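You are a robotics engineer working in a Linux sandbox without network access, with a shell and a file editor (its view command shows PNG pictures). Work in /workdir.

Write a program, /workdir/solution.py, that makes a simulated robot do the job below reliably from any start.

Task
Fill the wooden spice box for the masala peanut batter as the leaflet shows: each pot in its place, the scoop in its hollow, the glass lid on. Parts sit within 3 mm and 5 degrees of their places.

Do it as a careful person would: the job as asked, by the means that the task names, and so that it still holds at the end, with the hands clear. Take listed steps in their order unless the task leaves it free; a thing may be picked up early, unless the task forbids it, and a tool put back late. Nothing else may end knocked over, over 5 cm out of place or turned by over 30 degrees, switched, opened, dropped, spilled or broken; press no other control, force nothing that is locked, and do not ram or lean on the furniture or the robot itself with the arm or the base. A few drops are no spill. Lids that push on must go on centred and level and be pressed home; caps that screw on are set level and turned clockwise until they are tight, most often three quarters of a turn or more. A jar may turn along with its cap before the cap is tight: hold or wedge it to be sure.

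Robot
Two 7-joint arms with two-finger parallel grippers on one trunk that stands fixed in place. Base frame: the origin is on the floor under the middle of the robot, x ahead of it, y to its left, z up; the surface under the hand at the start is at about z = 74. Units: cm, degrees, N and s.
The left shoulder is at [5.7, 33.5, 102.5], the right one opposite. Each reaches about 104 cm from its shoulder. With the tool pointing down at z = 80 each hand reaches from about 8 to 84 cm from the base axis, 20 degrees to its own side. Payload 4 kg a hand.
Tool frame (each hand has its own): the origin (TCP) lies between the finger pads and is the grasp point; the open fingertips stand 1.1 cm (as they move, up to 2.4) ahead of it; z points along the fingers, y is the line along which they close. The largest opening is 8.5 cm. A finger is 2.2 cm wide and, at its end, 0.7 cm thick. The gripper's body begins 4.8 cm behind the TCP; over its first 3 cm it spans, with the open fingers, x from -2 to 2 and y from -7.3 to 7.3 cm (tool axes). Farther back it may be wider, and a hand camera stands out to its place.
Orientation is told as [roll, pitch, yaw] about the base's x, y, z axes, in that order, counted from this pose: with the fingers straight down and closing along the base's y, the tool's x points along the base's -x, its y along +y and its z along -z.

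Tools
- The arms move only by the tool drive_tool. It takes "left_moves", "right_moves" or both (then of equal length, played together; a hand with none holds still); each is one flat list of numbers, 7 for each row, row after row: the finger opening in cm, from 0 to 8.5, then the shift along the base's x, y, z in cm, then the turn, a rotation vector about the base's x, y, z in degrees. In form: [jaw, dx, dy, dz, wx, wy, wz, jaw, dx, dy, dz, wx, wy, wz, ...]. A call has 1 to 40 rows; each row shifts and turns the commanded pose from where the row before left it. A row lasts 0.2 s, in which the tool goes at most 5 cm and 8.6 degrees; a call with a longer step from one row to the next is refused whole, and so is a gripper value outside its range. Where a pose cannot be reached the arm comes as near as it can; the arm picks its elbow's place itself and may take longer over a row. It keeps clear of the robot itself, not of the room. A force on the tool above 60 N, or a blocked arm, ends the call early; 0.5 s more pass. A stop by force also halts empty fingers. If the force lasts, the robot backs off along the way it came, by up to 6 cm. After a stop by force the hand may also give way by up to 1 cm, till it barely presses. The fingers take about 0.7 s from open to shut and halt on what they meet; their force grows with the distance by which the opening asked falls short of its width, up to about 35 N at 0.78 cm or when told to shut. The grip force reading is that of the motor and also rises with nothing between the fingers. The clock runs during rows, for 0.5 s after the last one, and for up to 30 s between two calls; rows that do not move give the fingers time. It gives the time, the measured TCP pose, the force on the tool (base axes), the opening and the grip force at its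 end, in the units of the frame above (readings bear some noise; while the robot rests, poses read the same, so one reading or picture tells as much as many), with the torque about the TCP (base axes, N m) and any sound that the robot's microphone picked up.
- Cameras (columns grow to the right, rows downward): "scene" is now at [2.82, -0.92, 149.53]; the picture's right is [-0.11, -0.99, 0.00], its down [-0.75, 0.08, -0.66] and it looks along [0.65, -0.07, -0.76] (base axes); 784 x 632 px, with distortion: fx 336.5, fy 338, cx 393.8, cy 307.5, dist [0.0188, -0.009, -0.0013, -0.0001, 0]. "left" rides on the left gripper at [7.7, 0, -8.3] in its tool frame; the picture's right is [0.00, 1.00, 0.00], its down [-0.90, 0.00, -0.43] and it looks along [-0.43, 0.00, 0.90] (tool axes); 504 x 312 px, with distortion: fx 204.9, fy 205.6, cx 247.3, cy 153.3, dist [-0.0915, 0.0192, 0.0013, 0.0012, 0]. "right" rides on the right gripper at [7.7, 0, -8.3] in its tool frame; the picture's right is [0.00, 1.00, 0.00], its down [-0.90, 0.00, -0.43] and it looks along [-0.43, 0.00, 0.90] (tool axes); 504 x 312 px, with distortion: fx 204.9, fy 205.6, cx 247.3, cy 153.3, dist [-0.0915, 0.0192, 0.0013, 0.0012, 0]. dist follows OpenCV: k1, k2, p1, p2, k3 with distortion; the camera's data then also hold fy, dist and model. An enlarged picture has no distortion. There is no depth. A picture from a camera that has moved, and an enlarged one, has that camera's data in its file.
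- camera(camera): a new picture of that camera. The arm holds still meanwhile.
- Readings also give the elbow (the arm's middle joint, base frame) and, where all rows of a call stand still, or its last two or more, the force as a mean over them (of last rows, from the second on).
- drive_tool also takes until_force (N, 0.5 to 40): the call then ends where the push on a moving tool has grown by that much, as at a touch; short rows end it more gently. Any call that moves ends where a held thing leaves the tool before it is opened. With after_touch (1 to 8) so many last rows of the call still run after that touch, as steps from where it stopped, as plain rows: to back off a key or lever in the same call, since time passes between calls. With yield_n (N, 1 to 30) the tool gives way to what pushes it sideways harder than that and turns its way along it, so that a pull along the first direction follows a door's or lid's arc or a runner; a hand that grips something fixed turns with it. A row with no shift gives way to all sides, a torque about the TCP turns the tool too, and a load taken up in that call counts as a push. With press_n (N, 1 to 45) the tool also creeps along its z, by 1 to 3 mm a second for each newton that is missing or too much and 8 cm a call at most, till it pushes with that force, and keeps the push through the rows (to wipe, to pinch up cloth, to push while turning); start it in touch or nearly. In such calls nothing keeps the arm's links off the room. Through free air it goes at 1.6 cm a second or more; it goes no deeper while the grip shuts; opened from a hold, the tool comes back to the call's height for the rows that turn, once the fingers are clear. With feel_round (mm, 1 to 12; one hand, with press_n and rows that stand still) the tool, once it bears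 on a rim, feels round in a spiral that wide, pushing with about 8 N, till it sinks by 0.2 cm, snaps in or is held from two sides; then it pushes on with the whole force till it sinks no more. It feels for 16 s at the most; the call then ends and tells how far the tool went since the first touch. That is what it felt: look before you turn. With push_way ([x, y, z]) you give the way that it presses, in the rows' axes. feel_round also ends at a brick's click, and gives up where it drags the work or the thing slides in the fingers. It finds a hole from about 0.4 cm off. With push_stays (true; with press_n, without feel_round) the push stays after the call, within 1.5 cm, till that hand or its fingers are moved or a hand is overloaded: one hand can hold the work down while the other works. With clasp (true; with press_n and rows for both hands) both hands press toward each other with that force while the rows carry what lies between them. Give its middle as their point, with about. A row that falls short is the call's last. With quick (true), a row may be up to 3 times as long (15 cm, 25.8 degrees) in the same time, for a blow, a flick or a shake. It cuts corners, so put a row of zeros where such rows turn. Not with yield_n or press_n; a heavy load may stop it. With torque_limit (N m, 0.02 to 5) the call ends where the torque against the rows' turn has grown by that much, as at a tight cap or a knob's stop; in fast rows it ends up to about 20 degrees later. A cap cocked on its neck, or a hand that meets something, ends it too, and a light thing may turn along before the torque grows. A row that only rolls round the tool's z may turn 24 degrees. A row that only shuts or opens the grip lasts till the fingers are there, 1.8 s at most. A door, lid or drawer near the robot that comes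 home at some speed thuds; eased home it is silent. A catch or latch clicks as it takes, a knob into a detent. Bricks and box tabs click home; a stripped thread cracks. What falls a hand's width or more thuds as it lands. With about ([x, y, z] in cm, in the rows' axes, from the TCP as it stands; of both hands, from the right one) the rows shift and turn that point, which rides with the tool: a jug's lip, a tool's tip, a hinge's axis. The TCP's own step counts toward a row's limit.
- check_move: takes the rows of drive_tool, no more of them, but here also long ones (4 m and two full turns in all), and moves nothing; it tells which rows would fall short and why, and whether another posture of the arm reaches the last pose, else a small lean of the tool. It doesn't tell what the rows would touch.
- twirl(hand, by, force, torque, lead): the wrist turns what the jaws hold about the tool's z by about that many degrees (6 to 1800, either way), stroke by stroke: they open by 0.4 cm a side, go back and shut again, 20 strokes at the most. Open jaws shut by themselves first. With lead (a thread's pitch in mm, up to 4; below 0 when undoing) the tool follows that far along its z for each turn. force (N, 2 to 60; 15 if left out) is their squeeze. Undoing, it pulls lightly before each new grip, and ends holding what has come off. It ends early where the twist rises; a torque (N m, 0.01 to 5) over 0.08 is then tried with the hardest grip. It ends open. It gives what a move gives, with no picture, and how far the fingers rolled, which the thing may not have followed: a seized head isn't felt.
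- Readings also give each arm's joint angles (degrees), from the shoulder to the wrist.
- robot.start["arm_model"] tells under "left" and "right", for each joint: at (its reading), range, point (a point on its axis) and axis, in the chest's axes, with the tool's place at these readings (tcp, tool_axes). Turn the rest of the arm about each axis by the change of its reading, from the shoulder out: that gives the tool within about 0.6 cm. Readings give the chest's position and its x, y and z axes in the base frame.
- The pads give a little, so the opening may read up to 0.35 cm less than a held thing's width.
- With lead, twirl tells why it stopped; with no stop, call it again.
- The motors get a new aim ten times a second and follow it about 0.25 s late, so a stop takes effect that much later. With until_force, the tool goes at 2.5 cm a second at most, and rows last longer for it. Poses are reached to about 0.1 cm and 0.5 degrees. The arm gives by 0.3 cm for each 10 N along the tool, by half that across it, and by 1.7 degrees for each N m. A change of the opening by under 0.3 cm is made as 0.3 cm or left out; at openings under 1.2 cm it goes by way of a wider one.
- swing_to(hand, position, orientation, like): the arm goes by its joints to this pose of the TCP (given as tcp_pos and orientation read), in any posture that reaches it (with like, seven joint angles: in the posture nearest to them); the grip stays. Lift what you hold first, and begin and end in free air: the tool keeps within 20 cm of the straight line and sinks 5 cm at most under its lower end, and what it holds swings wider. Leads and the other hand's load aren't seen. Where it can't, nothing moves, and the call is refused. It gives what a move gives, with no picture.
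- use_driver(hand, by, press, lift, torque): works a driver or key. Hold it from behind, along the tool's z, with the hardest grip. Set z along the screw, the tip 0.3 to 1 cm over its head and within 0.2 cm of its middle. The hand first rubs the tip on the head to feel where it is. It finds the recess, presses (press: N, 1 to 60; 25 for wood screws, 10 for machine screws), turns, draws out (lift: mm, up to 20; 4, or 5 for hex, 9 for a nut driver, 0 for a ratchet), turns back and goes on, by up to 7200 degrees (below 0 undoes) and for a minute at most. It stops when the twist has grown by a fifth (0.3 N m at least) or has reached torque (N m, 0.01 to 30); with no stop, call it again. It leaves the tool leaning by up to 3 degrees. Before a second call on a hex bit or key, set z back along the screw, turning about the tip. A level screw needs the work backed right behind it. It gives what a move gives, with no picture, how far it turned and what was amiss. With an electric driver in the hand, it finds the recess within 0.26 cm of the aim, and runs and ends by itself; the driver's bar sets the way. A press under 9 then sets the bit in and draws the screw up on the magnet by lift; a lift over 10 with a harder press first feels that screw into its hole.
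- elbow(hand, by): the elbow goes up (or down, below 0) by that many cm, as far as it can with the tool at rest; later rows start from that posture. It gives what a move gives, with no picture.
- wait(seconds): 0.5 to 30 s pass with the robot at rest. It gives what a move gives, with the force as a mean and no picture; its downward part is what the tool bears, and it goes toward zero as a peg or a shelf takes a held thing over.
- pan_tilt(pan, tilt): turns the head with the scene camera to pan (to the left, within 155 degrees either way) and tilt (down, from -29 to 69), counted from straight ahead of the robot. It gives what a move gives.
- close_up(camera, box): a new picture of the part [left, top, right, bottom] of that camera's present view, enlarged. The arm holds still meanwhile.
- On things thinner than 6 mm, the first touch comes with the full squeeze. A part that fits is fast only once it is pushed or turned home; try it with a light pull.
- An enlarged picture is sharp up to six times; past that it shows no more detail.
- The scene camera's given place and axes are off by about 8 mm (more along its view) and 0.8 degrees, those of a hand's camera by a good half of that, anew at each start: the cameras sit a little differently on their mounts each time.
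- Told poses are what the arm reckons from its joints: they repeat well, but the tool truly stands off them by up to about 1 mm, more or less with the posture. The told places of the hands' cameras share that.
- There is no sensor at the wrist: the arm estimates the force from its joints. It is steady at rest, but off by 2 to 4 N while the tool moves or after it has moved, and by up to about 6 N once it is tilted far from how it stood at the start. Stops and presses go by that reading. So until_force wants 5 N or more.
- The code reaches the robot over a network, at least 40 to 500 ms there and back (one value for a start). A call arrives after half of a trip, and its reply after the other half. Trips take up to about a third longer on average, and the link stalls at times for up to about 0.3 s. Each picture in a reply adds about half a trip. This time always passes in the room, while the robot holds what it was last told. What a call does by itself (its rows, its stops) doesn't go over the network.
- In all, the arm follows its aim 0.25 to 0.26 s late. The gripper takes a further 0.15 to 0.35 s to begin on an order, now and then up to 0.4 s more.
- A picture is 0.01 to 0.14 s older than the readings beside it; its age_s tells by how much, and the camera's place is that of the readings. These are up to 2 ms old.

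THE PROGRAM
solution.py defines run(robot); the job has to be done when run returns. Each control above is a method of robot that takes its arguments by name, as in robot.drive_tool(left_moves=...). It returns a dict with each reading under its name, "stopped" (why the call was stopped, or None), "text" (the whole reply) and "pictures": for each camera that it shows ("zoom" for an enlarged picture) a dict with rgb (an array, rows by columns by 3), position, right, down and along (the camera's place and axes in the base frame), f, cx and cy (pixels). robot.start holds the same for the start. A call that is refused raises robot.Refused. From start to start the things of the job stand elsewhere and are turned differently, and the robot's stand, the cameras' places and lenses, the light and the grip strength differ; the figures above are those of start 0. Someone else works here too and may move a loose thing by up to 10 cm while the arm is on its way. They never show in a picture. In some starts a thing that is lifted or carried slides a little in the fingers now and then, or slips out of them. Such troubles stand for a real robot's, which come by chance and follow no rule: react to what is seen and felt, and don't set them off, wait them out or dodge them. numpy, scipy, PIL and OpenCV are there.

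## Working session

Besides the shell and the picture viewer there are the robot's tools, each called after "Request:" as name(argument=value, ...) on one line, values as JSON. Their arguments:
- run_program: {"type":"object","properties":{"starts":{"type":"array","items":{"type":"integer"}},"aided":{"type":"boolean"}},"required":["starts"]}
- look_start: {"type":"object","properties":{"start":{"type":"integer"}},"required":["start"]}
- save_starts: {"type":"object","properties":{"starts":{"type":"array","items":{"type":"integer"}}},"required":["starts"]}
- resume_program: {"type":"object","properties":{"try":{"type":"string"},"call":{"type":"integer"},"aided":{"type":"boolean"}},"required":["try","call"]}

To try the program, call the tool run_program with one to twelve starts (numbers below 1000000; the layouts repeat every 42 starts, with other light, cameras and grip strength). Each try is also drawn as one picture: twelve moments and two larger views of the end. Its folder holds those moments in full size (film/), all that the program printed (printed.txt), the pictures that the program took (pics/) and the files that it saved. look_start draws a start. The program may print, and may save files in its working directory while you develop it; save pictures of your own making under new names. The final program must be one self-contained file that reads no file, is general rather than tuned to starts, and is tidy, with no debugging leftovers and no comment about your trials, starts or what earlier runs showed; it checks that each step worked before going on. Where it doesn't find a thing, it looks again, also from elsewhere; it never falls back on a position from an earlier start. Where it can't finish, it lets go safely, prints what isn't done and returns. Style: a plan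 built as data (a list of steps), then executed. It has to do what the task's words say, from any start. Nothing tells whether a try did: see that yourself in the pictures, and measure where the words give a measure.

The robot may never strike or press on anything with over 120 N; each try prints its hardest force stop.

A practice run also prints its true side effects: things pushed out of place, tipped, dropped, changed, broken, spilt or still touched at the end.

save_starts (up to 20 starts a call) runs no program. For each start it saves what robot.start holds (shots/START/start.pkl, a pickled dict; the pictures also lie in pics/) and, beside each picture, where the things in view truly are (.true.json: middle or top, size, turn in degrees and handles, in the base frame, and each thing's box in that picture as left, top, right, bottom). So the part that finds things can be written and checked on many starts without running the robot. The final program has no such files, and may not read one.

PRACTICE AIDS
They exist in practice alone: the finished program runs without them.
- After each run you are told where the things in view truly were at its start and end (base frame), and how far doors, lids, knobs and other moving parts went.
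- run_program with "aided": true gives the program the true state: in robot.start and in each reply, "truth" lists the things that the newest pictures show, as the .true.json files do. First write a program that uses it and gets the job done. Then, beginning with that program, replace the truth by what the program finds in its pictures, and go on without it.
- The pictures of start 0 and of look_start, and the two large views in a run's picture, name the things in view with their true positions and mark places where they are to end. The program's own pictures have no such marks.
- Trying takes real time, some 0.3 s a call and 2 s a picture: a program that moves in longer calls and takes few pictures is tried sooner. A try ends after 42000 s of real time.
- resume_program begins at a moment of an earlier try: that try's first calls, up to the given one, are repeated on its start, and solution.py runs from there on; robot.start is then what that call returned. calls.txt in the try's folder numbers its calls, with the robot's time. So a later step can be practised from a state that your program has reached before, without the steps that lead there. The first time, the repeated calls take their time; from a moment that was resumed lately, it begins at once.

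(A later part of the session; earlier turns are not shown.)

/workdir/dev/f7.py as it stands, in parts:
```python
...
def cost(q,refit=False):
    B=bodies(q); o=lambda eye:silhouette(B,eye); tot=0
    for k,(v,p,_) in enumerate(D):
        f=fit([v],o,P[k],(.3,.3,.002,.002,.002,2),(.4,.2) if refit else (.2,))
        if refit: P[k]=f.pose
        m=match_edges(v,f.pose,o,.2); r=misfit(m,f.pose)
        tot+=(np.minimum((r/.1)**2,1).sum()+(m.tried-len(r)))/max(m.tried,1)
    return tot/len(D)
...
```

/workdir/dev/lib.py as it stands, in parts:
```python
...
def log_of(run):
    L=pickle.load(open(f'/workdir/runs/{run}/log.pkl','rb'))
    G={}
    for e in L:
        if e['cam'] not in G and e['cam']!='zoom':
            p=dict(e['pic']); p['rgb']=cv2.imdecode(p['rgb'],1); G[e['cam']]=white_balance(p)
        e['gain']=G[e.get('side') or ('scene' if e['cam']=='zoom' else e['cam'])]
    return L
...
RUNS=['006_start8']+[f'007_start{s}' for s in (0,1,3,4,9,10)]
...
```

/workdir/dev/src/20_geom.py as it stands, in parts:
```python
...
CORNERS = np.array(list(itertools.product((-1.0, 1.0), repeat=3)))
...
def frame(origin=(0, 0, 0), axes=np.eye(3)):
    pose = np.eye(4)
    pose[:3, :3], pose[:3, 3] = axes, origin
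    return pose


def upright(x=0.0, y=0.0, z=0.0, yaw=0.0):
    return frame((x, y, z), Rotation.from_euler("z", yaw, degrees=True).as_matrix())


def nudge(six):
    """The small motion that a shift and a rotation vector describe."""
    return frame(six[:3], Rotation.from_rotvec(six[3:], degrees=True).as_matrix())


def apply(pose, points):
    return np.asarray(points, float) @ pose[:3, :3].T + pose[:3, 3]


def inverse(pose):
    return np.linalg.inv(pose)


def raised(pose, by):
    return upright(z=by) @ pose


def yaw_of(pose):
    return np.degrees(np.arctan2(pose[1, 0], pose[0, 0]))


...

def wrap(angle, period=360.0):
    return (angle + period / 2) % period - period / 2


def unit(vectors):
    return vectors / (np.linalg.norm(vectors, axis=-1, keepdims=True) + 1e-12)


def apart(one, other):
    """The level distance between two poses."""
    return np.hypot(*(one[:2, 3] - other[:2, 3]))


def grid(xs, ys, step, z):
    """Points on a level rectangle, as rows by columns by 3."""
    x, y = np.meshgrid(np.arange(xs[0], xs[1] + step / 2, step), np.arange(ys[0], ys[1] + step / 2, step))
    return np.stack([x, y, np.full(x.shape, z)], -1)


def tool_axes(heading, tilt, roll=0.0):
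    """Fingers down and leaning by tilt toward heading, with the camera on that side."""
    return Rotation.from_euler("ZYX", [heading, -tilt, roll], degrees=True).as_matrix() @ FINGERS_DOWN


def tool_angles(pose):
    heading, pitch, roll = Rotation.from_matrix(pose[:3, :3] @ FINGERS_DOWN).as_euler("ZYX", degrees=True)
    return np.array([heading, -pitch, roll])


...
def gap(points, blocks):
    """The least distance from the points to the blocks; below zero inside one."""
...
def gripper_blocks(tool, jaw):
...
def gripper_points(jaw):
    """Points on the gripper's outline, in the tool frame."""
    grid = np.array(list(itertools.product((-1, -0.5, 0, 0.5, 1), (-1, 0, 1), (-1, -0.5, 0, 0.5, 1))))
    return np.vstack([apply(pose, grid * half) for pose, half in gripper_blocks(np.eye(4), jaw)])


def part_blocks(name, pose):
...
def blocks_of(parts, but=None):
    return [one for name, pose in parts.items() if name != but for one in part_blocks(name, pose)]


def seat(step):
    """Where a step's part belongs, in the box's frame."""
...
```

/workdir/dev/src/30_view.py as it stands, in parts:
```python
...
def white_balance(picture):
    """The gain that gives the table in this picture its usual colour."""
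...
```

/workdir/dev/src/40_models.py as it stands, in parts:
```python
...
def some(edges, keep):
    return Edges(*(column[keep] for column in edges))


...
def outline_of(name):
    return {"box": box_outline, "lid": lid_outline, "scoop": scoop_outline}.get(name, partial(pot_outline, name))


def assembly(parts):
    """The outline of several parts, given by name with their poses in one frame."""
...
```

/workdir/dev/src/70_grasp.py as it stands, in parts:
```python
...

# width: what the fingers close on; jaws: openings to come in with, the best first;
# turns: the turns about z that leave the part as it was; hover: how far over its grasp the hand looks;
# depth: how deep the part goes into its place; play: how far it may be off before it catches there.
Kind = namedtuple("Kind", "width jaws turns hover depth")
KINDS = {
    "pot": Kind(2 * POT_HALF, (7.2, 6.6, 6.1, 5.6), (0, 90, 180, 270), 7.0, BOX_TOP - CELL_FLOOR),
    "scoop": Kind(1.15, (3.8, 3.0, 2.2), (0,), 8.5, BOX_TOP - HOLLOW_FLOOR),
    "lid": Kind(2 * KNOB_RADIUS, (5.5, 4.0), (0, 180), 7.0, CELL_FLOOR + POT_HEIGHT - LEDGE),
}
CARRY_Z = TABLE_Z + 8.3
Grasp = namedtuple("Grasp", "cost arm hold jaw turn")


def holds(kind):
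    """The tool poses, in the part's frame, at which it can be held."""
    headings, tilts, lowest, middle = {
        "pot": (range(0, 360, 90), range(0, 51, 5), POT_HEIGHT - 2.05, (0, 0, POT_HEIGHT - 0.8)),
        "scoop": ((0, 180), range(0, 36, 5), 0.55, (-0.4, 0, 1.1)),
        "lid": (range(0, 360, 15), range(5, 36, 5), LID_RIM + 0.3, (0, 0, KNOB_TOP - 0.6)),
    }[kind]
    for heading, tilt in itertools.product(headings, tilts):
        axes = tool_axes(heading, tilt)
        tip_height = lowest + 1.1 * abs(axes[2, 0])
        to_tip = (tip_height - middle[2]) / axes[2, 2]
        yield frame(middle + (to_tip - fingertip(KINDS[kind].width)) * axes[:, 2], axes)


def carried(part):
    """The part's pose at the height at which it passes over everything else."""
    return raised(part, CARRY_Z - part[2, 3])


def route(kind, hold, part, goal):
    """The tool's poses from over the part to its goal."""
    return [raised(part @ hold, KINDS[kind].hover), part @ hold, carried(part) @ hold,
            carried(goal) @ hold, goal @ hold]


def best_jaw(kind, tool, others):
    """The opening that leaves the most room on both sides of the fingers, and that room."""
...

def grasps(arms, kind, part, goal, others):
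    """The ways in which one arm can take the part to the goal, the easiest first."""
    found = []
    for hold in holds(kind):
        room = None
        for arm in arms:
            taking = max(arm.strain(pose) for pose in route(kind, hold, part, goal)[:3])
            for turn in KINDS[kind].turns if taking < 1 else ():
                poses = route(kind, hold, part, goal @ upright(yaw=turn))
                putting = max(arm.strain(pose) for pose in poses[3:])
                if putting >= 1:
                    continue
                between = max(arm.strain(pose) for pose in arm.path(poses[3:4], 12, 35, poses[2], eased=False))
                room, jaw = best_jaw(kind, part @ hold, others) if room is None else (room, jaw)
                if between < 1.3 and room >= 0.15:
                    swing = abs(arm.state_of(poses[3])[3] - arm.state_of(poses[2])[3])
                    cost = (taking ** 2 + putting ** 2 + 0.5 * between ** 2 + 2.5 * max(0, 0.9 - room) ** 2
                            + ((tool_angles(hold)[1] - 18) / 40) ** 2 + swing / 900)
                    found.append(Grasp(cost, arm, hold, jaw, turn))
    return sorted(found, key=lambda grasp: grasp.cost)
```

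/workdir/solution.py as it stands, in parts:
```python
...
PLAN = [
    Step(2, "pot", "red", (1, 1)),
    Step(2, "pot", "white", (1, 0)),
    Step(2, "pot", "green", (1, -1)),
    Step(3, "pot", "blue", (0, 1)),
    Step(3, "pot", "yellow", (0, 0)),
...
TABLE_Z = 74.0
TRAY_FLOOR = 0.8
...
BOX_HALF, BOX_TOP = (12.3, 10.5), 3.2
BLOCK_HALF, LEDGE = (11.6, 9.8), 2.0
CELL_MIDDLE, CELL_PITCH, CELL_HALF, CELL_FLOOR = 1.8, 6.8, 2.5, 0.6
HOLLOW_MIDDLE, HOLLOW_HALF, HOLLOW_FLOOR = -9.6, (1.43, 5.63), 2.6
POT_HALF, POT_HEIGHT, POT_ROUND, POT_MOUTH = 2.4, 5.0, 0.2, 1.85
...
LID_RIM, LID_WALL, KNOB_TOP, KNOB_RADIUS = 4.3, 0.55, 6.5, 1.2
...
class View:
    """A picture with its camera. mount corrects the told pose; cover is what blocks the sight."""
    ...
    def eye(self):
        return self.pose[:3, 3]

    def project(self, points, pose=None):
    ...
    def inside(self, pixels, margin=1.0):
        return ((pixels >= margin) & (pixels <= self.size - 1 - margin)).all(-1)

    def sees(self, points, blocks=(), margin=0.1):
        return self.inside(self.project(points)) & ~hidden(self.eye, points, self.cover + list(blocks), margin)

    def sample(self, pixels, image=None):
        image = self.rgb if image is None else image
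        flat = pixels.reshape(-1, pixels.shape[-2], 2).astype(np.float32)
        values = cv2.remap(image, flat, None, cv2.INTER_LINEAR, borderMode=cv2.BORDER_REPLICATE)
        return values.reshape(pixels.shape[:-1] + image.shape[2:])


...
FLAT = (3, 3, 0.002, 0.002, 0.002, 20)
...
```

```bash
cd /workdir/dev && python - <<'E'
def sub(f,a,b):
    s=open(f).read(); assert a in s,(f,a); open(f,'w').write(s.replace(a,b))
sub('src/70_grasp.py','''# width: what the fingers close on; jaws: openings to come in with, the best first;
# turns: the turns about z that leave the part as it was; hover: how far over its grasp the hand looks;
# depth: how deep the part goes into its place; play: how far it may be off before it catches there.
Kind = namedtuple("Kind", "width jaws turns hover depth")
KINDS = {
    "pot": Kind(2 * POT_HALF, (7.2, 6.6, 6.1, 5.6), (0, 90, 180, 270), 7.0, BOX_TOP - CELL_FLOOR),
    "scoop": Kind(1.15, (3.8, 3.0, 2.2), (0,), 8.5, BOX_TOP - HOLLOW_FLOOR),
    "lid": Kind(2 * KNOB_RADIUS, (5.5, 4.0), (0, 180), 7.0, CELL_FLOOR + POT_HEIGHT - LEDGE),
}
CARRY_Z = TABLE_Z + 8.3
Grasp = namedtuple("Grasp", "cost arm hold jaw turn")
''','''# width: what the fingers close on; jaws: openings to come in with, the best first;
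# turns: the turns about z that leave the part as it was; hover: how far over its grasp the hand looks;
# depth: how deep it goes into its place; play: how far it may shift and turn in the fingers.
Kind = namedtuple("Kind", "width jaws turns hover depth play")
KINDS = {
    "pot": Kind(2 * POT_HALF, (7.2, 6.6, 6.1, 5.6), (0, 90, 180, 270), 7.0, BOX_TOP - CELL_FLOOR,
                (0.3, 0.2, 0.5, 0.2, 1.2, 0.7)),
    "scoop": Kind(1.15, (3.8, 3.0, 2.2), (0,), 8.5, BOX_TOP - HOLLOW_FLOOR, (0.3, 0.2, 0.1, 0.5, 1.5, 3)),
    "lid": Kind(2 * KNOB_RADIUS, (5.5, 4.0), (0, 180), 7.0, BOX_TOP - LEDGE, LOOSE),
}
CARRY_Z = TABLE_Z + 8.3
# part is the part's pose, hold the tool's pose in that frame, turn the part's turn in its place.
Grasp = namedtuple("Grasp", "cost arm part hold jaw turn")
''')
sub('src/70_grasp.py','''        "pot": (range(0, 360, 90), range(0, 51, 5), POT_HEIGHT - 2.05, (0, 0, POT_HEIGHT - 0.8)),
        "scoop": ((0, 180), range(0, 36, 5), 0.55, (-0.4, 0, 1.1)),
        "lid": (range(0, 360, 15), range(5, 36, 5), LID_RIM + 0.3, (0, 0, KNOB_TOP - 0.6)),''','''        "pot": ((0,), range(0, 51, 5), POT_HEIGHT - 2.05, (0, 0, POT_HEIGHT - 0.8)),
        "scoop": ((0, 180), range(0, 36, 5), 0.7, (-0.4, 0, 1.2)),
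        "lid": (range(0, 180, 15), range(5, 36, 5), LID_RIM + 0.3, (0, 0, KNOB_TOP - 0.6)),''')
sub('src/70_grasp.py','''def grasps(arms, kind, part, goal, others):
    """The ways in which one arm can take the part to the goal, the easiest first."""
    found = []
    for hold in holds(kind):
        room = None
''','''def grasps(arms, kind, pose, goal, others):
    """The ways in which one arm can take the part from its pose to the goal, the easiest first."""
    found = []
    for side, hold in itertools.product(KINDS[kind].turns, holds(kind)):
        part, room = pose @ upright(yaw=side), None
''')
sub('src/70_grasp.py','room >= 0.15','room >= 0.1')
sub('src/70_grasp.py','Grasp(cost, arm, hold, jaw, turn)','Grasp(cost, arm, part, hold, jaw, turn)')
sub('src/70_grasp.py','max(arm.strain(pose) for pose in route(kind, hold, part, goal)[:3])','max(map(arm.strain, route(kind, hold, part, goal)[:3]))')
sub('src/70_grasp.py','max(arm.strain(pose) for pose in poses[3:])','max(map(arm.strain, poses[3:]))')
sub('src/70_grasp.py','max(arm.strain(pose) for pose in arm.path(poses[3:4], 12, 35, poses[2], eased=False))','max(map(arm.strain, arm.path(poses[3:4], 12, 35, poses[2], eased=False)))')
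sub('src/20_geom.py','''def wrap(angle''','''def turn_between(one, other):
    return np.degrees(Rotation.from_matrix(one[:3, :3].T @ other[:3, :3]).magnitude())


def levelled(pose):
    return upright(*pose[:3, 3], yaw_of(pose))


def wrap(angle''')
sub('src/20_geom.py','''def apart(one, other):
    """The level distance between two poses."""
    return np.hypot(*(one[:2, 3] - other[:2, 3]))
''','''def apart(one, other):
    return np.linalg.norm(one[:3, 3] - other[:3, 3])
''')
sub('src/20_geom.py','''    grid = np.array(list(itertools.product((-1, -0.5, 0, 0.5, 1), (-1, 0, 1), (-1, -0.5, 0, 0.5, 1))))
    return np.vstack([apply(pose, grid * half)''','''    lattice = np.array(list(itertools.product((-1, -0.5, 0, 0.5, 1), (-1, 0, 1), (-1, -0.5, 0, 0.5, 1))))
    return np.vstack([apply(pose, lattice * half)''')
E
cat > src/50_find.py <<'E'
# ---------------------------------------------------------------- finding a part

# The patch of colour that gives a part away: its tone, its height over the part's foot and its width.
# Then how far the part's middle may lie from that patch, the turns to try, and the support that proves it.
Clue = namedtuple("Clue", "tone height width span yaws proof")
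CLUES = {
    "box": Clue("wood", BOX_TOP, 19, 5.0, np.arange(0, 360, 3.0), 0.5),
    "lid": Clue("brass", KNOB_TOP - 0.5, 2, 2.0, np.arange(0, 180, 3.0), 0.3),
    "scoop": Clue("scoop", 0.7, 5, 5.0, np.arange(0, 360, 6.0), 0.55),
    "pot": Clue(None, 3.0, 5, 3.5, np.arange(0, 90, 7.5), 0.52),
}
TABLE_X, TABLE_Y = (47, 91), (-85, 85)
Sighting = namedtuple("Sighting", "pose score")


def kind_of(name):
    return name if name in CLUES else "pot"


def patches(view, name, area, z, count=3):
    """Where in the area the picture has most of the part's colour."""
    clue = CLUES[kind_of(name)]
    spots = grid(*area, 0.5, z + clue.height)
    alike = view.sample(view.project(spots), view.tone(clue.tone or name))
    alike *= view.sees(spots.reshape(-1, 3)).reshape(alike.shape)
    share = cv2.blur(alike, (2 * clue.width + 1,) * 2, borderType=cv2.BORDER_CONSTANT)
    for _ in range(count):
        best = np.unravel_index(share.argmax(), share.shape)
        if share[best] < 0.06:
            return
        yield np.array([*spots[best][:2], z])
        share[np.linalg.norm(spots - spots[best], axis=2) < max(5, clue.width)] = 0


def match_colours(view, outline, centre, span, yaws, step):
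    """The pose near the centre at which the outline best parts its colours from the others."""
    shifts = grid((-span, span), (-span, span), step, 0.0).reshape(-1, 1, 3)
    best = Sighting(upright(*centre), -1.0)
    for yaw in yaws:
        pose = upright(*centre, yaw)
        edges = outline(apply(inverse(pose), view.eye))
        total = np.zeros(len(shifts))
        for sort in set(edges.sort):
            ends, out, _ = some(edges, edges.sort == sort)
            inner, outer = (view.project(apply(pose, ends.mean(1) + by * out) + shifts) for by in (-0.25, 0.4))
            seen = view.inside(inner) & view.inside(outer)
            if sort == "rim":
                bright, dark = (view.sample(pixels)[..., 0] + 20 for pixels in (inner, outer))
                parted = np.tanh(3 * np.log(bright / dark)) * view.sample(inner, view.tone("wood"))
            else:
                parted = view.sample(inner, view.tone(sort)) - view.sample(outer, view.tone(sort))
            total += (parted * seen).sum(1)
        if total.max() / len(edges.sort) > best.score:
            best = Sighting(upright(*(centre + shifts[total.argmax(), 0]), yaw), total.max() / len(edges.sort))
    return best


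def search(view, name, outline, area, z):
    """The matches for the part in the area, the best first."""
    clue, found = CLUES[kind_of(name)], []
    for centre in patches(view, name, area, z):
        rough = match_colours(view, outline, centre, clue.span, clue.yaws, 0.45).pose
        found.append(match_colours(view, outline, rough[:3, 3], 0.45,
                                   yaw_of(rough) + np.linspace(-1, 1, 7) * clue.yaws[1], 0.15))
    return sorted((sighting for sighting in found if sighting.score > 0.2), key=lambda sighting: -sighting.score)


def best_fit(view, name, outline, guesses, freedom, blocks):
    """The pose that fits best from any of the guesses, if it fits well enough."""
    fits = [fit([view], outline, guess, freedom, (0.4, 0.25, 0.12), blocks) for guess in guesses]
    proven = [one for one in fits if one.support >= CLUES[kind_of(name)].proof and one.count >= 8]
    return max(proven, key=lambda one: one.support * one.count).pose if proven else None


def locate(view, name, outline, last, span, heights, blocks):
    """Measure a part that stands within span of where it was, at the first of the heights that fits."""
    area = [(middle - span, middle + span) for middle in last[:2, 3]]
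    for z in heights:
        guesses = [upright(*last[:2, 3], z, yaw_of(last))] + [one.pose for one in search(view, name, outline, area, z)]
        pose = best_fit(view, name, outline, guesses, LEVEL, blocks)
        if pose is not None:
            return levelled(pose)
    return None


E
cat > src/60_arm.py <<'E'
# ---------------------------------------------------------------- the arms and the head

CAMERA_AT, CAMERA_ALONG = np.array([7.7, 0, -8.3]), np.array([-0.43, 0, 0.903])
TOOL_AT_ZERO = np.diag([-1.0, 1.0, -1.0])
ELBOW_UP = [-30, 10, 0, 100, 0, 65, 0]
TRAVEL_Z = 87.0


class Trouble(Exception):
    """A part of a step did not work."""


def enlarged(robot, camera, pixels, size):
    """A close-up that holds the given pixels."""
    low, high = pixels.min(0), pixels.max(0)
    half = size / 2 * np.clip(((high - low) / size).max(), 0.15, 1.0)
    middle = np.clip((low + high) / 2, half, size - half)
    box = np.concatenate([middle - half, middle + half]).round().astype(int).tolist()
    return robot.close_up(camera=camera, box=box)["pictures"]["zoom"]


class Head:
    """The scene camera."""

    def __init__(self, robot):
        self.robot, self.mount = robot, np.eye(4)
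        self.lens = View(robot.start["pictures"]["scene"])
        self.gain = white_balance(robot.start["pictures"]["scene"])

    def shift(self, by):
        """From now on, place everything that is seen that much farther."""
        self.mount = inverse(self.lens.told) @ frame(by) @ self.lens.told @ self.mount

    def sweep(self):
        """Close-ups of the table, each with the stretch of y that it shows well."""
        strips = []
        for y in range(-56, 57, 28):
            pixels = self.lens.project(CORNERS * (21, 27, 3) + (67, y, TABLE_Z + 3))
            view = View(enlarged(self.robot, "scene", pixels, self.lens.size), self.mount, self.gain)
            strips.append((view, (y - 18 if y > -56 else TABLE_Y[0], y + 18 if y < 56 else TABLE_Y[1])))
        return strips


class Arm:
    """One arm. pose is what it last read, aim what it was last commanded as far as that is known."""

    def __init__(self, robot, side):
        self.robot, self.side, self.reading = robot, side, robot.start
        self.sign = 1 if side == "left" else -1
        model = robot.start["arm_model"][side]
        chest = frame(robot.start["chest position"], np.array(robot.start["chest axes"]).T)
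        shoulder, elbow, wrist = (np.array(model["point"][i]) for i in (1, 3, 5))
        self.shoulder = apply(chest, shoulder)
        self.links = [np.linalg.norm(v) for v in (elbow - shoulder, wrist - elbow, model["tcp"] - wrist)]
        self.rest = frame((42, 54 * self.sign, 104), tool_axes(25 * self.sign, 5))
        self.lens = View(robot.start["pictures"][side])
        self.gain = white_balance(robot.start["pictures"][side])
        self.camera = inverse(self.pose) @ self.lens.told
        self.mount = np.eye(4)
        self.aim, self.jaw = self.pose, 8.5
        self.side_offsets = []

    @property
    def pose(self):
        turn = Rotation.from_euler("xyz", self.reading[self.side + "_orientation"], degrees=True)
        return frame(self.reading[self.side + "_tcp_pos"], turn.as_matrix() @ TOOL_AT_ZERO)

    @property
    def width(self):
        return self.reading[self.side + "_gripper_width"]

    def grips(self, width):
        """Whether the fingers are shut on something that wide."""
        return abs(self.width - width) < 0.4 and self.width > self.jaw + 0.4

    def strain(self, pose):
        """How awkward a pose is with the elbow up: 0 is easy, 1 or more is out of bounds."""
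        upper, fore, hand = self.links
        span = pose[:3, 3] - hand * pose[:3, 2] - self.shoulder
        length = np.linalg.norm(span)
        if not 30 < length < upper + fore - 0.5:
            return 9.0
        line, level = span / length, unit(np.cross((0, 0, 1), span))
        foot = (upper ** 2 - fore ** 2 + length ** 2) / (2 * length)
        forearm = unit(span - foot * line - np.sqrt(upper ** 2 - foot ** 2) * np.cross(line, level))
        hinge = unit(np.cross(forearm, pose[:3, 2]))
        bend, twist, spin = np.degrees(np.arccos(np.clip(
            [forearm @ pose[:3, 2], hinge @ level, -hinge @ pose[:3, 1]], -1, 1)))
        return max(0.0, 1 - (upper + fore - 1.5 - length) / 5, 1 - (bend - 14) / 20, 1 - (110 - bend) / 20,
                   1 - (115 - twist) / 45, 1 - (155 - spin) / 50)

    def bearing(self, point):
        way = point - self.shoulder
        return np.degrees(np.arctan2(way[1], way[0]))

    def state_of(self, pose):
        """Place and angles, with the heading counted so that the wrist never turns through its stop."""
        angles, ahead = tool_angles(pose), self.bearing(pose[:3, 3])
        angles[0] = ahead + wrap(angles[0] - ahead)
        return np.concatenate([pose[:3, 3], angles])

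    def path(self, poses, stride, turn, start=None, eased=True):
        """Poses a row apart that lead through the given ones."""
        path, state = [], self.state_of(self.aim if start is None else start)
        for goal in map(self.state_of, poses):
            change = goal - state
            rows = max(np.linalg.norm(change[:3]) / stride, np.linalg.norm(change[3:]) / turn, 0.01)
            rates = np.ones(int(np.ceil(rows)))
            if eased and rows > 1:
                rates = np.concatenate([[0.4], rates, [0.4]])
            for share in np.cumsum(rates) / rates.sum():
                between = state + share * change
                path.append(frame(between[:3], tool_axes(*between[3:])))
            state = goal
        return path

    def moves(self, path):
        rows = [[self.jaw, *(b[:3, 3] - a[:3, 3]),
                 *Rotation.from_matrix(b[:3, :3] @ a[:3, :3].T).as_rotvec(degrees=True)]
                for a, b in zip([self.aim] + path, path)]
        return {self.side + "_moves": [round(float(number), 5) for row in rows for number in row]}

    def drive(self, path, **options):
        """Follow the path a row for each pose; returns why that was stopped, or None."""
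        for first in range(0, len(path), 40):
            part = path[first:first + 40]
            self.reading = self.robot.drive_tool(**self.moves(part), **options)
            if self.reading["stopped"]:
                self.aim = self.pose
                return self.reading["stopped"]
            left = inverse(part[-1]) @ self.pose
            six = np.concatenate([left[:3, 3], Rotation.from_matrix(left[:3, :3]).as_rotvec(degrees=True)])
            # Small leftovers are mostly the joints' play, which differs from move to move.
            small = np.linalg.norm(six[:3]) < 0.35 and np.linalg.norm(six[3:]) < 1.3
            self.aim = part[-1] @ nudge(six * (0.3 if small else 1))
        return None

    def move(self, *poses, stride=4.0):
        """Go through free air."""
        stopped = self.drive(self.path(poses, stride, 7.0) + [poses[-1]])
        if stopped or apart(self.pose, poses[-1]) > 0.8:
            raise Trouble(f"the {self.side} arm did not get where it was sent ({stopped})")

    def feel(self, pose, stride=0.45):
        """Go on to the pose until something is touched; says whether it was."""
        return bool(self.drive(self.path([pose], stride, 3.0, eased=False), until_force=8.0))

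    def press_down(self, force, **options):
        self.drive([self.aim] * 5, press_n=force, push_way=[0, 0, -1], **options)

    def set_jaw(self, jaw):
        self.jaw = float(np.clip(jaw, 0, 8.5))
        self.drive([self.aim] * 3)

    def rise(self, to=TRAVEL_Z):
        if self.pose[2, 3] < to - 0.5:
            self.drive(self.path([raised(self.aim, to - self.aim[2, 3])], 2.0, 7.0) + [raised(self.aim, to - self.aim[2, 3])])

    def can_follow(self, poses):
        reply = self.robot.check_move(**self.moves(self.path(poses, 60.0, 45.0, eased=False)))
        return "fall short" not in reply["text"]

    def go_to_rest(self):
        """Get out of the way of the other arm and of the scene camera."""
        if apart(self.pose, self.rest) < 1:
            return
        self.rise()
        if self.pose[2, 3] < 95:
            way = self.pose[:2, 3] - self.shoulder[:2]
            nearer = self.shoulder[:2] + unit(way) * min(np.linalg.norm(way), 54)
            self.drive(self.path([frame((*nearer, 97), tool_axes(self.bearing(self.pose[:3, 3]), 10))], 4.0, 7.0))
        turn = Rotation.from_matrix(self.rest[:3, :3] @ TOOL_AT_ZERO).as_euler("xyz", degrees=True)
        try:
            self.reading = self.robot.swing_to(hand=self.side, position=self.rest[:3, 3].tolist(),
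                                               orientation=turn.tolist(), like=ELBOW_UP)
            self.aim = self.pose
        except self.robot.Refused:
            self.drive(self.path([self.rest], 4.0, 7.0))

    def viewpoint(self, target, distance, turn=0.0, tilt=25.0):
        """An easy pose from which the camera sees the target from about that far and that side, and its cost."""
        ahead, options = self.bearing(target), []
        for less, lean, back in itertools.product((1, 0.8, 0.6), range(10, 46, 5), range(-4, 15, 2)):
            axes = tool_axes(ahead + turn * less, lean)
            seen = target - back * upright(yaw=ahead)[:3, 0]
            pose = frame(seen - axes @ (CAMERA_AT + distance * CAMERA_ALONG), axes)
            options.append((2 * self.strain(pose) ** 2 + 2 * (1 - less) + abs(lean - tilt) / 30 + abs(back - 3) / 12, pose))
        return min(options, key=lambda option: option[0])

    def look(self, around=None):
        """A picture from the hand camera, enlarged on the given points if there are any."""
        if around is None:
            picture = self.robot.camera(camera=self.side)["pictures"][self.side]
        else:
            pixels = self.lens.project(around, self.pose @ self.camera @ self.mount)
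            picture = enlarged(self.robot, self.side, pixels, self.lens.size)
        return View(picture, self.mount, self.gain, gripper_blocks(self.pose, self.width))


E
cat > src/80_job.py <<'E'
# ---------------------------------------------------------------- knowing where things are

NAMES = ["box"] + [step.name for step in PLAN]
LOOSE_Z = TABLE_Z + TRAY_FLOOR / 2


class Table:
    """What is known of the things, and the ways to find out more."""

    def __init__(self, robot):
        self.head = Head(robot)
        self.arms = [Arm(robot, "left"), Arm(robot, "right")]
        self.loose = {}
        self.seated = {}
        self.mistakes = []

    @property
    def box(self):
        return self.loose["box"]

    def blocks(self, but=None):
        seated = {name: self.box @ pose for name, pose in self.seated.items() if "box" in self.loose and but != "box"}
        return blocks_of({**self.loose, **seated}, but)

    def outline(self, name):
        return assembly({"box": np.eye(4), **self.seated}) if name == "box" else outline_of(name)

    def clear_for(self, arm=None):
        """Send the arms to rest, but for the given one."""
        for other in self.arms:
            if other is not arm:
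                other.go_to_rest()

    def spot(self, names, strips):
        """Take the best match for each of the things from the pictures."""
        for name in names:
            z = TABLE_Z if name == "box" else LOOSE_Z
            found = [one for view, ys in strips for one in search(view, name, self.outline(name), (TABLE_X, ys), z)
                     if not any(other == name and apart(one.pose, pose) < 3 for other, pose in self.mistakes)]
            if found:
                self.loose[name] = max(found, key=lambda one: one.score).pose

    def find(self, name):
        """Look for a thing that is missing: with the scene camera, then from the hands."""
        self.clear_for()
        self.spot([other for other in NAMES if other not in self.loose and other not in self.seated], self.head.sweep())
        for arm, y, x in itertools.product(self.arms, (0, 28, 56), (58, 76)):
            if name in self.loose:
                return
            self.clear_for(arm)
            arm.move(arm.viewpoint(np.array([x, y * arm.sign, TABLE_Z]), 32)[1])
            self.spot([name], [(arm.look(), TABLE_Y)])
        if name not in self.loose:
            raise Trouble(f"the {name} is nowhere to be seen")

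    def observe(self, view, name):
        """Measure a thing and its neighbours in a hand camera's picture; says whether it was there."""
        last = self.loose[name]
        heights = [last[2, 3], LOOSE_Z, TABLE_Z + BOX_TOP]
        pose = locate(view, name, self.outline(name), last, 14, heights, self.blocks(but=name) if name != "lid" else ())
        if pose is None:
            return False
        self.loose[name] = pose
        for other, near in self.loose.items():
            if other not in (name, "box", "lid") and apart(near, pose) < 14:
                near = locate(view, other, outline_of(other), near, 5, [near[2, 3]], self.blocks(but=other))
                self.loose[other] = self.loose[other] if near is None else near
        return True

    def inspect(self, name):
        """Bring a hand camera over a thing to measure it, and forget the place if it isn't there."""
        middle = apply(self.loose[name], (0, 0, 3))
        for turn in (0, 50, -50):
            (_, pose), arm = min(((arm.viewpoint(middle, 28, turn), arm) for arm in self.arms), key=lambda o: o[0][0])
            self.clear_for(arm)
            arm.jaw = 8.5
            arm.move(pose)
            if self.observe(arm.look(), name):
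                return
        self.mistakes.append((name, self.loose.pop(name)))
        raise Trouble(f"the {name} is not where it seemed to be")

    def calibrate(self, arm):
        """Find how the hand camera sits on its mount from three pictures of the box."""
        self.clear_for(arm)
        views = []
        for turn, tilt in ((-55, 35), (0, 25), (55, 35)):
            arm.move(arm.viewpoint(apply(self.box, (0, 0, BOX_TOP)), 27, turn, tilt)[1])
            views.append(arm.look())
        area = [(middle - 20, middle + 20) for middle in self.box[:2, 3]]
        for sighting in search(views[1], "box", box_outline, area, TABLE_Z)[:1]:
            found = fit(views, box_outline, sighting.pose, (3, 3, 0.05, 0.002, 0.002, 20),
                        (0.9, 0.6, 0.4, 0.25, 0.12), mount_freedom=(0.4,) * 6)
            if found.support > 0.72:
                arm.mount, self.loose["box"] = arm.mount @ found.mount, levelled(found.pose)
                return
        self.loose.pop("box")
        raise Trouble(f"the {arm.side} camera could not be checked on the box")

    def survey(self):
        """Find everything, and make the three cameras agree."""
        if "box" not in self.loose:
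            self.find("box")
        rough = self.box
        for arm in self.arms:
            self.calibrate(arm)
        error = (self.box - rough)[:3, 3] * (1, 1, 0)
        if np.linalg.norm(error) < 3:
            self.head.shift(error)
            self.loose.update({name: frame(error) @ pose for name, pose in self.loose.items() if name != "box"})

    def free_places(self, radius):
        """Places on the table or a tray with nothing within the radius."""
        self.clear_for()
        views = [view for view, _ in self.head.sweep()]
        taken = self.blocks() + (part_blocks("box", self.loose["lid"]) if "lid" in self.loose else [])
        places = []
        for tone, z, rim in (("table", TABLE_Z, 0.0), ("tray", TABLE_Z + TRAY_FLOOR, 1.2)):
            spots = grid((44, 90), (-60, 60), 0.5, z)
            alike = np.max([view.sample(view.project(spots), view.tone(tone)) * view.inside(view.project(spots))
                            for view in views], 0)
            bare = np.pad(cv2.medianBlur(alike, 3) > 0.3, 1).astype(np.uint8)
            room = cv2.distanceTransform(bare, cv2.DIST_L2, 5)[1:-1, 1:-1] * 0.5 - rim
            for _ in range(10):
                best = np.unravel_index(room.argmax(), room.shape)
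                spare = min(room[best], gap(spots[best][None], taken)) - radius
                if spare > 0:
                    places.append((spots[best], spare))
                room[np.linalg.norm(spots - spots[best], axis=2) < 5] = 0
        return places


# ---------------------------------------------------------------- moving the parts

class Job:
    """Carries out the plan's steps."""

    def __init__(self, robot):
        self.table = Table(robot)
        self.troubles = (Trouble, robot.Refused)
        self.grasp = None
        self.failed = []

    def options(self, name, goal):
        """The grasps that lead to the goal; those like one that failed count as harder."""
        table = self.table
        found = grasps(table.arms, kind_of(name), table.loose[name], goal, table.blocks(but=name))
        found = [one._replace(cost=one.cost + 0.5 * sum(
            turn_between(one.part @ one.hold, tool) < 25 for tool in self.failed)) for one in found]
        return sorted(found, key=lambda one: one.cost)

    def reach_for(self, name, goal):
        """Hover over the part until there is a grasp that suits what the hand's camera shows."""
        kind, looked = kind_of(name), None
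        for _ in range(5):
            options = self.options(name, goal)
            routes = [route(kind, one.hold, one.part, goal @ upright(yaw=one.turn)) for one in options[:40]]
            at_hand = [one.arm is looked and one.cost < options[0].cost + 0.4 and apart(poses[0], looked.pose) < 4.5
                       and turn_between(poses[0], looked.pose) < 20 for one, poses in zip(options, routes)]
            ranked = sorted(zip(at_hand, options, routes), key=lambda choice: not choice[0])
            choice = next((choice for choice in ranked[:12] if choice[1].arm.can_follow(choice[2])), None)
            if choice is None:
                return None
            ready, grasp, poses = choice
            self.table.clear_for(grasp.arm)
            grasp.arm.jaw = grasp.jaw
            grasp.arm.move(poses[0])
            if ready:
                return grasp
            looked = grasp.arm
            if not self.table.observe(looked.look(), name):
                self.table.inspect(name)
        raise Trouble("no grasp suits it")

    def take(self, name, grasp):
        """Go down round the part, see that it is still there, grip it and lift it."""
        arm, kind, self.grasp = grasp.arm, KINDS[kind_of(name)], grasp
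        touched = arm.feel(grasp.part @ grasp.hold)
        blocks = self.table.blocks(but=name) if name != "lid" else ()
        part = best_fit(arm.look(), name, outline_of(name), [grasp.part], LEVEL, blocks)
        if part is None or apart(part, grasp.part) > 1.0:
            raise Trouble("it is not between the fingers")
        if touched or apart(part, grasp.part) > 0.25:
            self.grasp = grasp = grasp._replace(part=levelled(part))
            if arm.feel(grasp.part @ grasp.hold) and apart(arm.pose, grasp.part @ grasp.hold) > 0.4:
                self.failed.append(arm.pose)
                raise Trouble("the fingers met something on the way down")
        arm.set_jaw(kind.width - 1.0)
        if not arm.grips(kind.width):
            self.failed.append(arm.pose)
            raise Trouble("the fingers did not get it")
        arm.move(carried(grasp.part) @ grasp.hold, stride=2.0)
        self.check_grip(name)

    def check_grip(self, name):
        if not self.grasp.arm.grips(KINDS[kind_of(name)].width):
            raise Trouble("it slipped out of the fingers")

    def measure_hold(self, name, view):
        """See how the part sits in the fingers now."""
        arm, kind = self.grasp.arm, kind_of(name)
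        guess = arm.pose @ inverse(self.grasp.hold)
        if kind != "lid":
            view = arm.look(apply(guess, (CORNERS + (0, 0, 1)) * {"pot": (3.4, 3.4, 2.5), "scoop": (6.5, 2.5, 1)}[kind]))
        fits = [fit([view], outline_of(name), guess, np.multiply(KINDS[kind].play, wide), reaches)
                for wide, reaches in ((1, (0.25, 0.12)), (2, (0.9, 0.5, 0.25, 0.12)))]
        found = fits[int(fits[1].support > fits[0].support + 0.1)]
        if found.support < 0.3:
            raise Trouble("it can't be made out in the fingers")
        hold = inverse(found.pose) @ arm.pose
        if kind == "pot":
            # The fingers centre every pot alike, so all the pots seen in this hand tell where that is.
            arm.side_offsets.append(hold[1, 3])
            hold[1, 3] = np.median(arm.side_offsets)
        self.grasp = self.grasp._replace(hold=hold)

    def align(self, name, freedom):
        """Measure the held part and the box with the same camera."""
        table, arm = self.table, self.grasp.arm
        self.check_grip(name)
        view = arm.look()
        self.measure_hold(name, view)
        held = part_blocks(name, arm.pose @ inverse(self.grasp.hold))
        found = fit([view], table.outline("box"), table.box, freedom, (0.4, 0.25, 0.12), held)
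        if found.support * found.count < 6:
            table.loose.pop("box")
            raise Trouble("the box is not where it was")
        table.loose["box"] = levelled(found.pose)

    def insert(self, step):
        """Bring the held part over its place and lower it until it is home."""
        arm, kind = self.grasp.arm, KINDS[step.kind]
        place = seat(step) @ upright(yaw=self.grasp.turn)

        def tool(height):
            return raised(self.table.box @ place @ self.grasp.hold, height)

        def short():
            return arm.pose[2, 3] - tool(0)[2, 3]

        high, low = CARRY_Z - (self.table.box @ place)[2, 3], kind.depth + 0.7
        for _ in range(3):
            arm.move(tool(high), stride=3.0)
            self.align(step.name, (1, 1, 0.1, 0.1, 0.1, 3))
            arm.move(tool(high))
            if arm.feel(tool(low)) and short() > low + 0.5:
                continue
            self.align(step.name, (0.1, 0.1, 0.1, 0.1, 0.1, 0.5))
            arm.move(tool(low))
            arm.feel(tool(-0.6), stride=0.3)
            self.check_grip(step.name)
            if step.kind != "scoop" and short() > 0.4:
                arm.press_down(14, feel_round=4)
            if short() < 0.4:
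                return
        raise Trouble("it does not go home")

    def release(self, name):
        arm, kind = self.grasp.arm, KINDS[kind_of(name)]
        arm.set_jaw(kind.width + 0.7)
        arm.rise(arm.pose[2, 3] + kind.hover)
        self.grasp = None

    def set_down(self, name, place):
        """Stand the held part at a free place."""
        arm, hold = self.grasp.arm, self.grasp.hold
        arm.rise((carried(arm.pose @ inverse(hold)) @ hold)[2, 3])
        arm.move(carried(place) @ hold, stride=3.0)
        arm.feel(raised(place @ hold, -0.8))
        self.table.loose[name] = levelled(arm.pose @ inverse(hold))
        self.release(name)

    def relay(self, step):
        """No grasp leads to the part's place: first stand it, or a pot that hems it in, somewhere else."""
        table = self.table
        part = table.loose[step.name]
        if not grasps(table.arms, step.kind, part, part, table.blocks(but=step.name)):
            pots = [other for other in PLAN if other.kind == "pot" and other is not step and other.name in table.loose]
            step = min(pots, key=lambda other: apart(table.loose[other.name], part), default=step)
        radius, yaws = {"pot": (3.9, (0, 45)), "scoop": (5.9, range(0, 360, 45)), "lid": (17, (0,))}[step.kind]
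        others, choices = table.blocks(but=step.name), []
        for (spot, spare), yaw in itertools.product(table.free_places(radius), yaws):
            place = upright(*spot, yaw)
            onward = grasps(table.arms, step.kind, place, table.box @ seat(step), others)
            there = onward and grasps(table.arms, step.kind, table.loose[step.name], place, others)
            if there:
                put = place @ upright(yaw=there[0].turn) @ there[0].hold
                room = min(best_jaw(step.kind, put, others)[0], spare)
                choices.append((there[0].cost + onward[0].cost + 3 * max(0, 1 - room), place))
        for _, place in sorted(choices, key=lambda choice: choice[0])[:3]:
            grasp = self.reach_for(step.name, place)
            if grasp:
                self.take(step.name, grasp)
                return self.set_down(step.name, place @ upright(yaw=grasp.turn))
        raise Trouble("neither arm can bring it to its place")

    def is_home(self, step, arm):
        """Look whether the part sits in its place."""
        table, view = self.table, arm.look()
        found = fit([view], table.outline("box"), table.box, (0.3, 0.3, 0.1, 0.1, 0.1, 1), (0.4, 0.25, 0.12),
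                    part_blocks(step.name, table.box @ seat(step)))
        place = (levelled(found.pose) if found.support * found.count >= 6 else table.box) @ seat(step)
        table.loose[step.name] = place
        freedom, shift = {"pot": (LEVEL, 0.7), "scoop": (FLAT, 0.24), "lid": (LOOSE, 0.4)}[step.kind]
        blocks = table.blocks(but=step.name) if step.kind != "lid" else ()
        pose = best_fit(view, step.name, outline_of(step.name), [place], freedom, blocks)
        return pose is not None and apart(pose, place) < shift and turn_between(pose, place) < 4

    def attempt(self, step):
        table = self.table
        if "box" not in table.loose:
            table.find("box")
            table.inspect("box")
        if step.name not in table.loose:
            table.find(step.name)
        grasp = self.reach_for(step.name, table.box @ seat(step))
        if grasp is None:
            table.inspect(step.name)
            if not self.options(step.name, table.box @ seat(step)):
                self.relay(step)
            grasp = self.reach_for(step.name, table.box @ seat(step))
        if grasp is None:
            raise Trouble("no arm can take it")
        self.take(step.name, grasp)
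        self.insert(step)
        self.release(step.name)
        grasp.arm.set_jaw(8.5)
        if not self.is_home(step, grasp.arm):
            raise Trouble("it does not look seated")
        del table.loose[step.name]
        table.seated[step.name] = seat(step)

    def let_go(self, name):
        """After a trouble: put back what is still held and get the fingers clear."""
        if self.grasp is None:
            return
        arm, kind = self.grasp.arm, KINDS[kind_of(name)]
        if arm.grips(kind.width):
            return self.set_down(name, self.grasp.part)
        arm.set_jaw(max(arm.jaw, min(self.grasp.jaw, kind.width + 0.7)))
        arm.rise()
        self.grasp = None

    def carry_out(self, step):
        """Try a step until it has worked; says whether it has."""
        self.failed = []
        for _ in range(7):
            try:
                self.let_go(step.name)
                self.attempt(step)
                return True
            except self.troubles as trouble:
                print(f"{step.name}: {trouble}")
        return False

    def prepare(self):
        for _ in range(3):
            try:
                self.table.survey()
                return True
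            except self.troubles as trouble:
                print(f"survey: {trouble}")
        return False


def run(robot):
    job, left = Job(robot), list(PLAN)
    if job.prepare():
        while left and job.carry_out(left[0]):
            left.pop(0)
    if left:
        job.let_go(left[0].name)
    job.table.clear_for()
    print("Not done: " + ", ".join(step.name for step in left) if left else "The spice box is filled and shut.")
E
cat > tail.py <<'E'


# ---- development logging
LOG=[]; NOTES=[]
def _six(p): return np.round(np.concatenate([p[:3,3],Rotation.from_matrix(p[:3,:3]).as_rotvec(degrees=True)]),2).tolist()
def _where():
    import sys
    f=sys._getframe(2); out=[]; name=None
    while f:
        n=f.f_code.co_name
        if n in('carry_out',): name=f.f_locals['step'].name
        if n not in('f','look','enlarged','drive','run','_run','carry_out','attempt','<listcomp>','<genexpr>','<module>','_fit') and len(out)<3 and f.f_globals is globals(): out.append(n)
        f=f.f_back
    return name,'<'.join(out)
class Rec:
    def __init__(s,robot): s.r=robot; s.start=robot.start; s.Refused=robot.Refused; s.truth={}; s.last=robot.start; s.n=0; s.job=None; s.note(robot.start,None,'start',{})
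    def note(s,rep,name,tag,kw):
        for t in rep.get('truth',[]):
            n=t['name']; k=n.split()[0] if n.endswith('pot') else (n.replace(' ','_') if 'tray' in n else n.split()[-1])
            s.truth[k]=t
        if 'left_tcp_pos' in rep: s.last=rep
        for c,p in rep.get('pictures',{}).items():
            q=dict(p); q['rgb']=cv2.imencode('.png',p['rgb'])[1]
            side=kw.get('camera',c); side=None if side=='scene' else side
            e=dict(tag=tag,name=name,cam=c,pic=q,side=side,call=s.n,truth=dict(s.truth),reading={k:v for k,v in s.last.items() if k not in('pictures','truth','text','arm_model')},mount=np.eye(4))
            if s.job:
                T=s.job.table; e.update(mount=T.arms[side=='right'].mount if side else T.head.mount,loose=dict(T.loose),seated=dict(T.seated),hold=s.job.grasp and s.job.grasp.hold)
            LOG.append(e); NOTES.append(f'{s.n} PIC {len(LOG)-1} {c} {name} {tag}')
    def __getattr__(s,n):
        def f(**kw):
            name,tag=_where(); s.n+=1
            try: rep=getattr(s.r,n)(**kw)
            except s.Refused as x: NOTES.append(f'{s.n} REFUSED {n} {x}'); raise
            s.note(rep,name,tag,kw)
            if n in('drive_tool','swing_to'):
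                h=kw.get('hand') or ('left' if 'left_moves' in kw else 'right')
                extra=[l for l in rep['text'].split('\n') if not l.startswith(('clock','left_','right_','chest','head','stopped in')) and 'joints allow' not in l]
                NOTES.append(' '.join(map(str,(s.n,n[:5],h[0],len(kw.get(h+'_moves',[]))//7,tag,rep['clock'],rep[h+'_tcp_pos'],rep[h+'_orientation'],'w',rep[h+'_gripper_width'],rep[h+'_gripper_force'],'F',rep[h+'_force'],(rep['stopped'] or '')[:70],extra or ''))))
            elif n=='check_move' and 'fall short' in rep['text']: NOTES.append(f'{s.n} check {rep["text"][:200]}')
            return rep
        return f
_plain_fit=fit
def fit(views,outline,pose,*a,**k):
    r=_plain_fit(views,outline,pose,*a,**k); name,tag=_where()
    NOTES.append(f'      fit {getattr(outline,"args",[getattr(outline,"__name__","")])[0]} {tag} {_six(r.pose)} d{_six(inverse(pose)@r.pose)} {r.support:.2f} {r.count}'); return r
_run=run; _print=print
def print(*a): NOTES.append('PRINT '+' '.join(map(str,a))); _print(*a)
def run(robot):
    import pickle,traceback,sys,time
    rec=Rec(robot); init=Job.__init__; t=time.process_time()
    def hook(self,r): init(self,r); rec.job=self
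    Job.__init__=hook
    try: _run(rec)
    except Exception: print(traceback.format_exc())
    _print('calls',rec.n,'clock',rec.last['clock'],'cpu',round(time.process_time()-t),'spirals',sum('press_down' in n for n in NOTES))
    pickle.dump(LOG,open('log.pkl','wb')); open('notes.txt','w').write('\n'.join(NOTES))
E
cat > build.sh <<'E'
#!/bin/bash
cd /workdir/dev
if [ "$1" = final ]; then cat src/*.py > ../solution.py; else cat src/*.py tail.py $1 > ../solution.py; fi
python -c "import ast;ast.parse(open('/workdir/solution.py').read())" && wc -l ../solution.py
E
chmod +x build.sh; cp ../solution.py old_aided_solution.py; ./build.sh; python -m pyflakes ../solution.py 2>/dev/null | head; python - <<'E'
import sys; sys.path.insert(0,'/workdir/dev')
from lib import *
L=log_of(RUNS[1])
for e in L[3:8]: print(e['tag'],e['cam'],np.round(e['pic']['along'],3),e['pic']['f'],e['pic']['cx'],e['pic']['rgb'].shape)
E
```

```text
1336 ../solution.py
scene scene [ 0.65 -0.07 -0.76] 336.5 393.8 (576264,)
scenez zoom [ 0.65 -0.07 -0.76] 1117.3 -73.6 (587471,)
scenez zoom [ 0.65 -0.07 -0.76] 1180.3 412.1 (687253,)
scenez zoom [ 0.65 -0.07 -0.76] 1083.8 960.1 (553834,)
cal left [ 0.01 -0.17 -0.99] 204.9 247.3 (247054,)
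```

Request:
run_program(starts=[42,44])

```text
start 42: the program ran to its end; ended at 598 s after 377 calls; force stops 0; side effects: none; picture: runs/008_start42/film.png
truly, at the start (base frame, cm): wooden spice box middle [72.3, -8.9, 75.6], turned -90.0 degrees; red chilli pot middle [73.0, 40.6, 76.5], turned 91.0 degrees; white salt pot middle [73.2, 13.0, 77.3], turned 78.0 degrees; green mint pot middle [54.6, -4.8, 76.5], turned 18.0 degrees; blue cumin pot middle [79.5, 23.6, 77.3], turned 31.0 degrees; yellow turmeric pot middle [65.7, -60.5, 76.5], turned -165.0 degrees; black pepper pot middle [67.5, 27.8, 77.3], turned -49.0 degrees; pink rock salt pot middle [53.0, -13.5, 76.5], turned 96.0 degrees; purple carom pot middle [65.0, 11.3, 77.3], turned -46.0 degrees; orange chaat pot middle [70.4, 19.7, 77.3], turned -92.0 degrees; wooden scoop middle [57.8, 21.6, 75.6], turned -79.0 degrees; glass lid middle [74.1, -36.0, 78.0], turned 0.0 degrees; spice tray middle [67.4, 19.7, 74.7], turned -90.0 degrees
truly, at the end (base frame, cm): wooden spice box middle [72.3, -8.9, 75.6], turned -90.0 degrees; red chilli pot middle [80.8, -2.1, 77.1], turned 1.0 degrees; white salt pot middle [80.9, -8.8, 77.1], turned 0.0 degrees; green mint pot middle [80.9, -15.6, 77.1], turned -90.0 degrees; blue cumin pot middle [74.1, -2.0, 77.1], turned 1.0 degrees; yellow turmeric pot middle [74.1, -8.9, 77.1], turned 180.0 degrees; black pepper pot middle [74.0, -15.7, 77.1], turned 0.0 degrees; pink rock salt pot middle [67.2, -2.1, 77.1], turned 90.0 degrees; purple carom pot middle [67.3, -8.8, 77.1], turned -90.0 degrees; orange chaat pot middle [67.3, -15.7, 77.1], turned 0.0 degrees; wooden scoop middle [62.7, -8.9, 77.4], turned -90.0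 degrees; glass lid middle [72.3, -8.8, 79.2], turned 90.0 degrees; lid tray middle [69.7, -36.0, 74.7], turned -90.0 degrees
white: no arm can take it
white: the white is not where it seemed to be
white: the left arm did not get where it was sent (None)
green: it is not between the fingers
The spice box is filled and shut.
calls 377 clock 597.8 cpu 56 spirals 0

start 44: the program ran to its end; ended at 509 s after 319 calls; force stops 0; side effects: none; picture: runs/008_start44/film.png
truly, at the start (base frame, cm): wooden spice box middle [72.1, -18.5, 75.6], turned -89.0 degrees; red chilli pot middle [63.9, 7.3, 77.3], turned -174.0 degrees; white salt pot middle [54.9, -19.3, 76.5], turned -84.0 degrees; green mint pot middle [57.6, -43.6, 77.3], turned 42.0 degrees; blue cumin pot middle [60.1, 20.9, 77.3], turned -177.0 degrees; yellow turmeric pot middle [57.4, -54.5, 77.3], turned -95.0 degrees; black pepper pot middle [71.7, 37.2, 76.5], turned 42.0 degrees; pink rock salt pot middle [54.9, -27.3, 76.5], turned 97.0 degrees; purple carom pot middle [78.3, 21.1, 77.3], turned -60.0 degrees; orange chaat pot middle [72.7, 11.0, 77.3], turned -92.0 degrees; wooden scoop middle [58.1, 2.9, 75.6], turned -90.0 degrees; glass lid middle [74.0, -46.5, 78.0], turned -2.0 degrees; lid tray middle [69.6, -46.4, 74.7], turned -92.0 degrees; spice tray middle [69.7, 11.0, 74.7], turned -90.0 degrees
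truly, at the end (base frame, cm): wooden spice box middle [72.0, -18.6, 75.6], turned -88.0 degrees; red chilli pot middle [80.4, -11.5, 77.1], turned -178.0 degrees; white salt pot middle [80.6, -18.3, 77.1], turned -178.0 degrees; green mint pot middle [80.8, -25.0, 77.1], turned 2.0 degrees; blue cumin pot middle [73.6, -11.7, 77.1], turned -178.0 degrees; yellow turmeric pot middle [73.8, -18.5, 77.1], turned -88.0 degrees; black pepper pot middle [74.0, -25.3, 77.1], turned -87.0 degrees; pink rock salt pot middle [66.8, -11.9, 77.1], turned 92.0 degrees; purple carom pot middle [67.0, -18.8, 77.1], turned -88.0 degrees; orange chaat pot middle [67.3, -25.5, 77.1], turned 2.0 degrees; wooden scoop middle [62.4, -18.8, 77.4], turned -88.0 degrees; glass lid middle [72.1, -18.6, 79.2], turned -88.0 degrees; lid tray middle [69.6, -46.4, 74.7], turned -92.0 degrees
The spice box is filled and shut.
calls 319 clock 509.4 cpu 40 spirals 3
```

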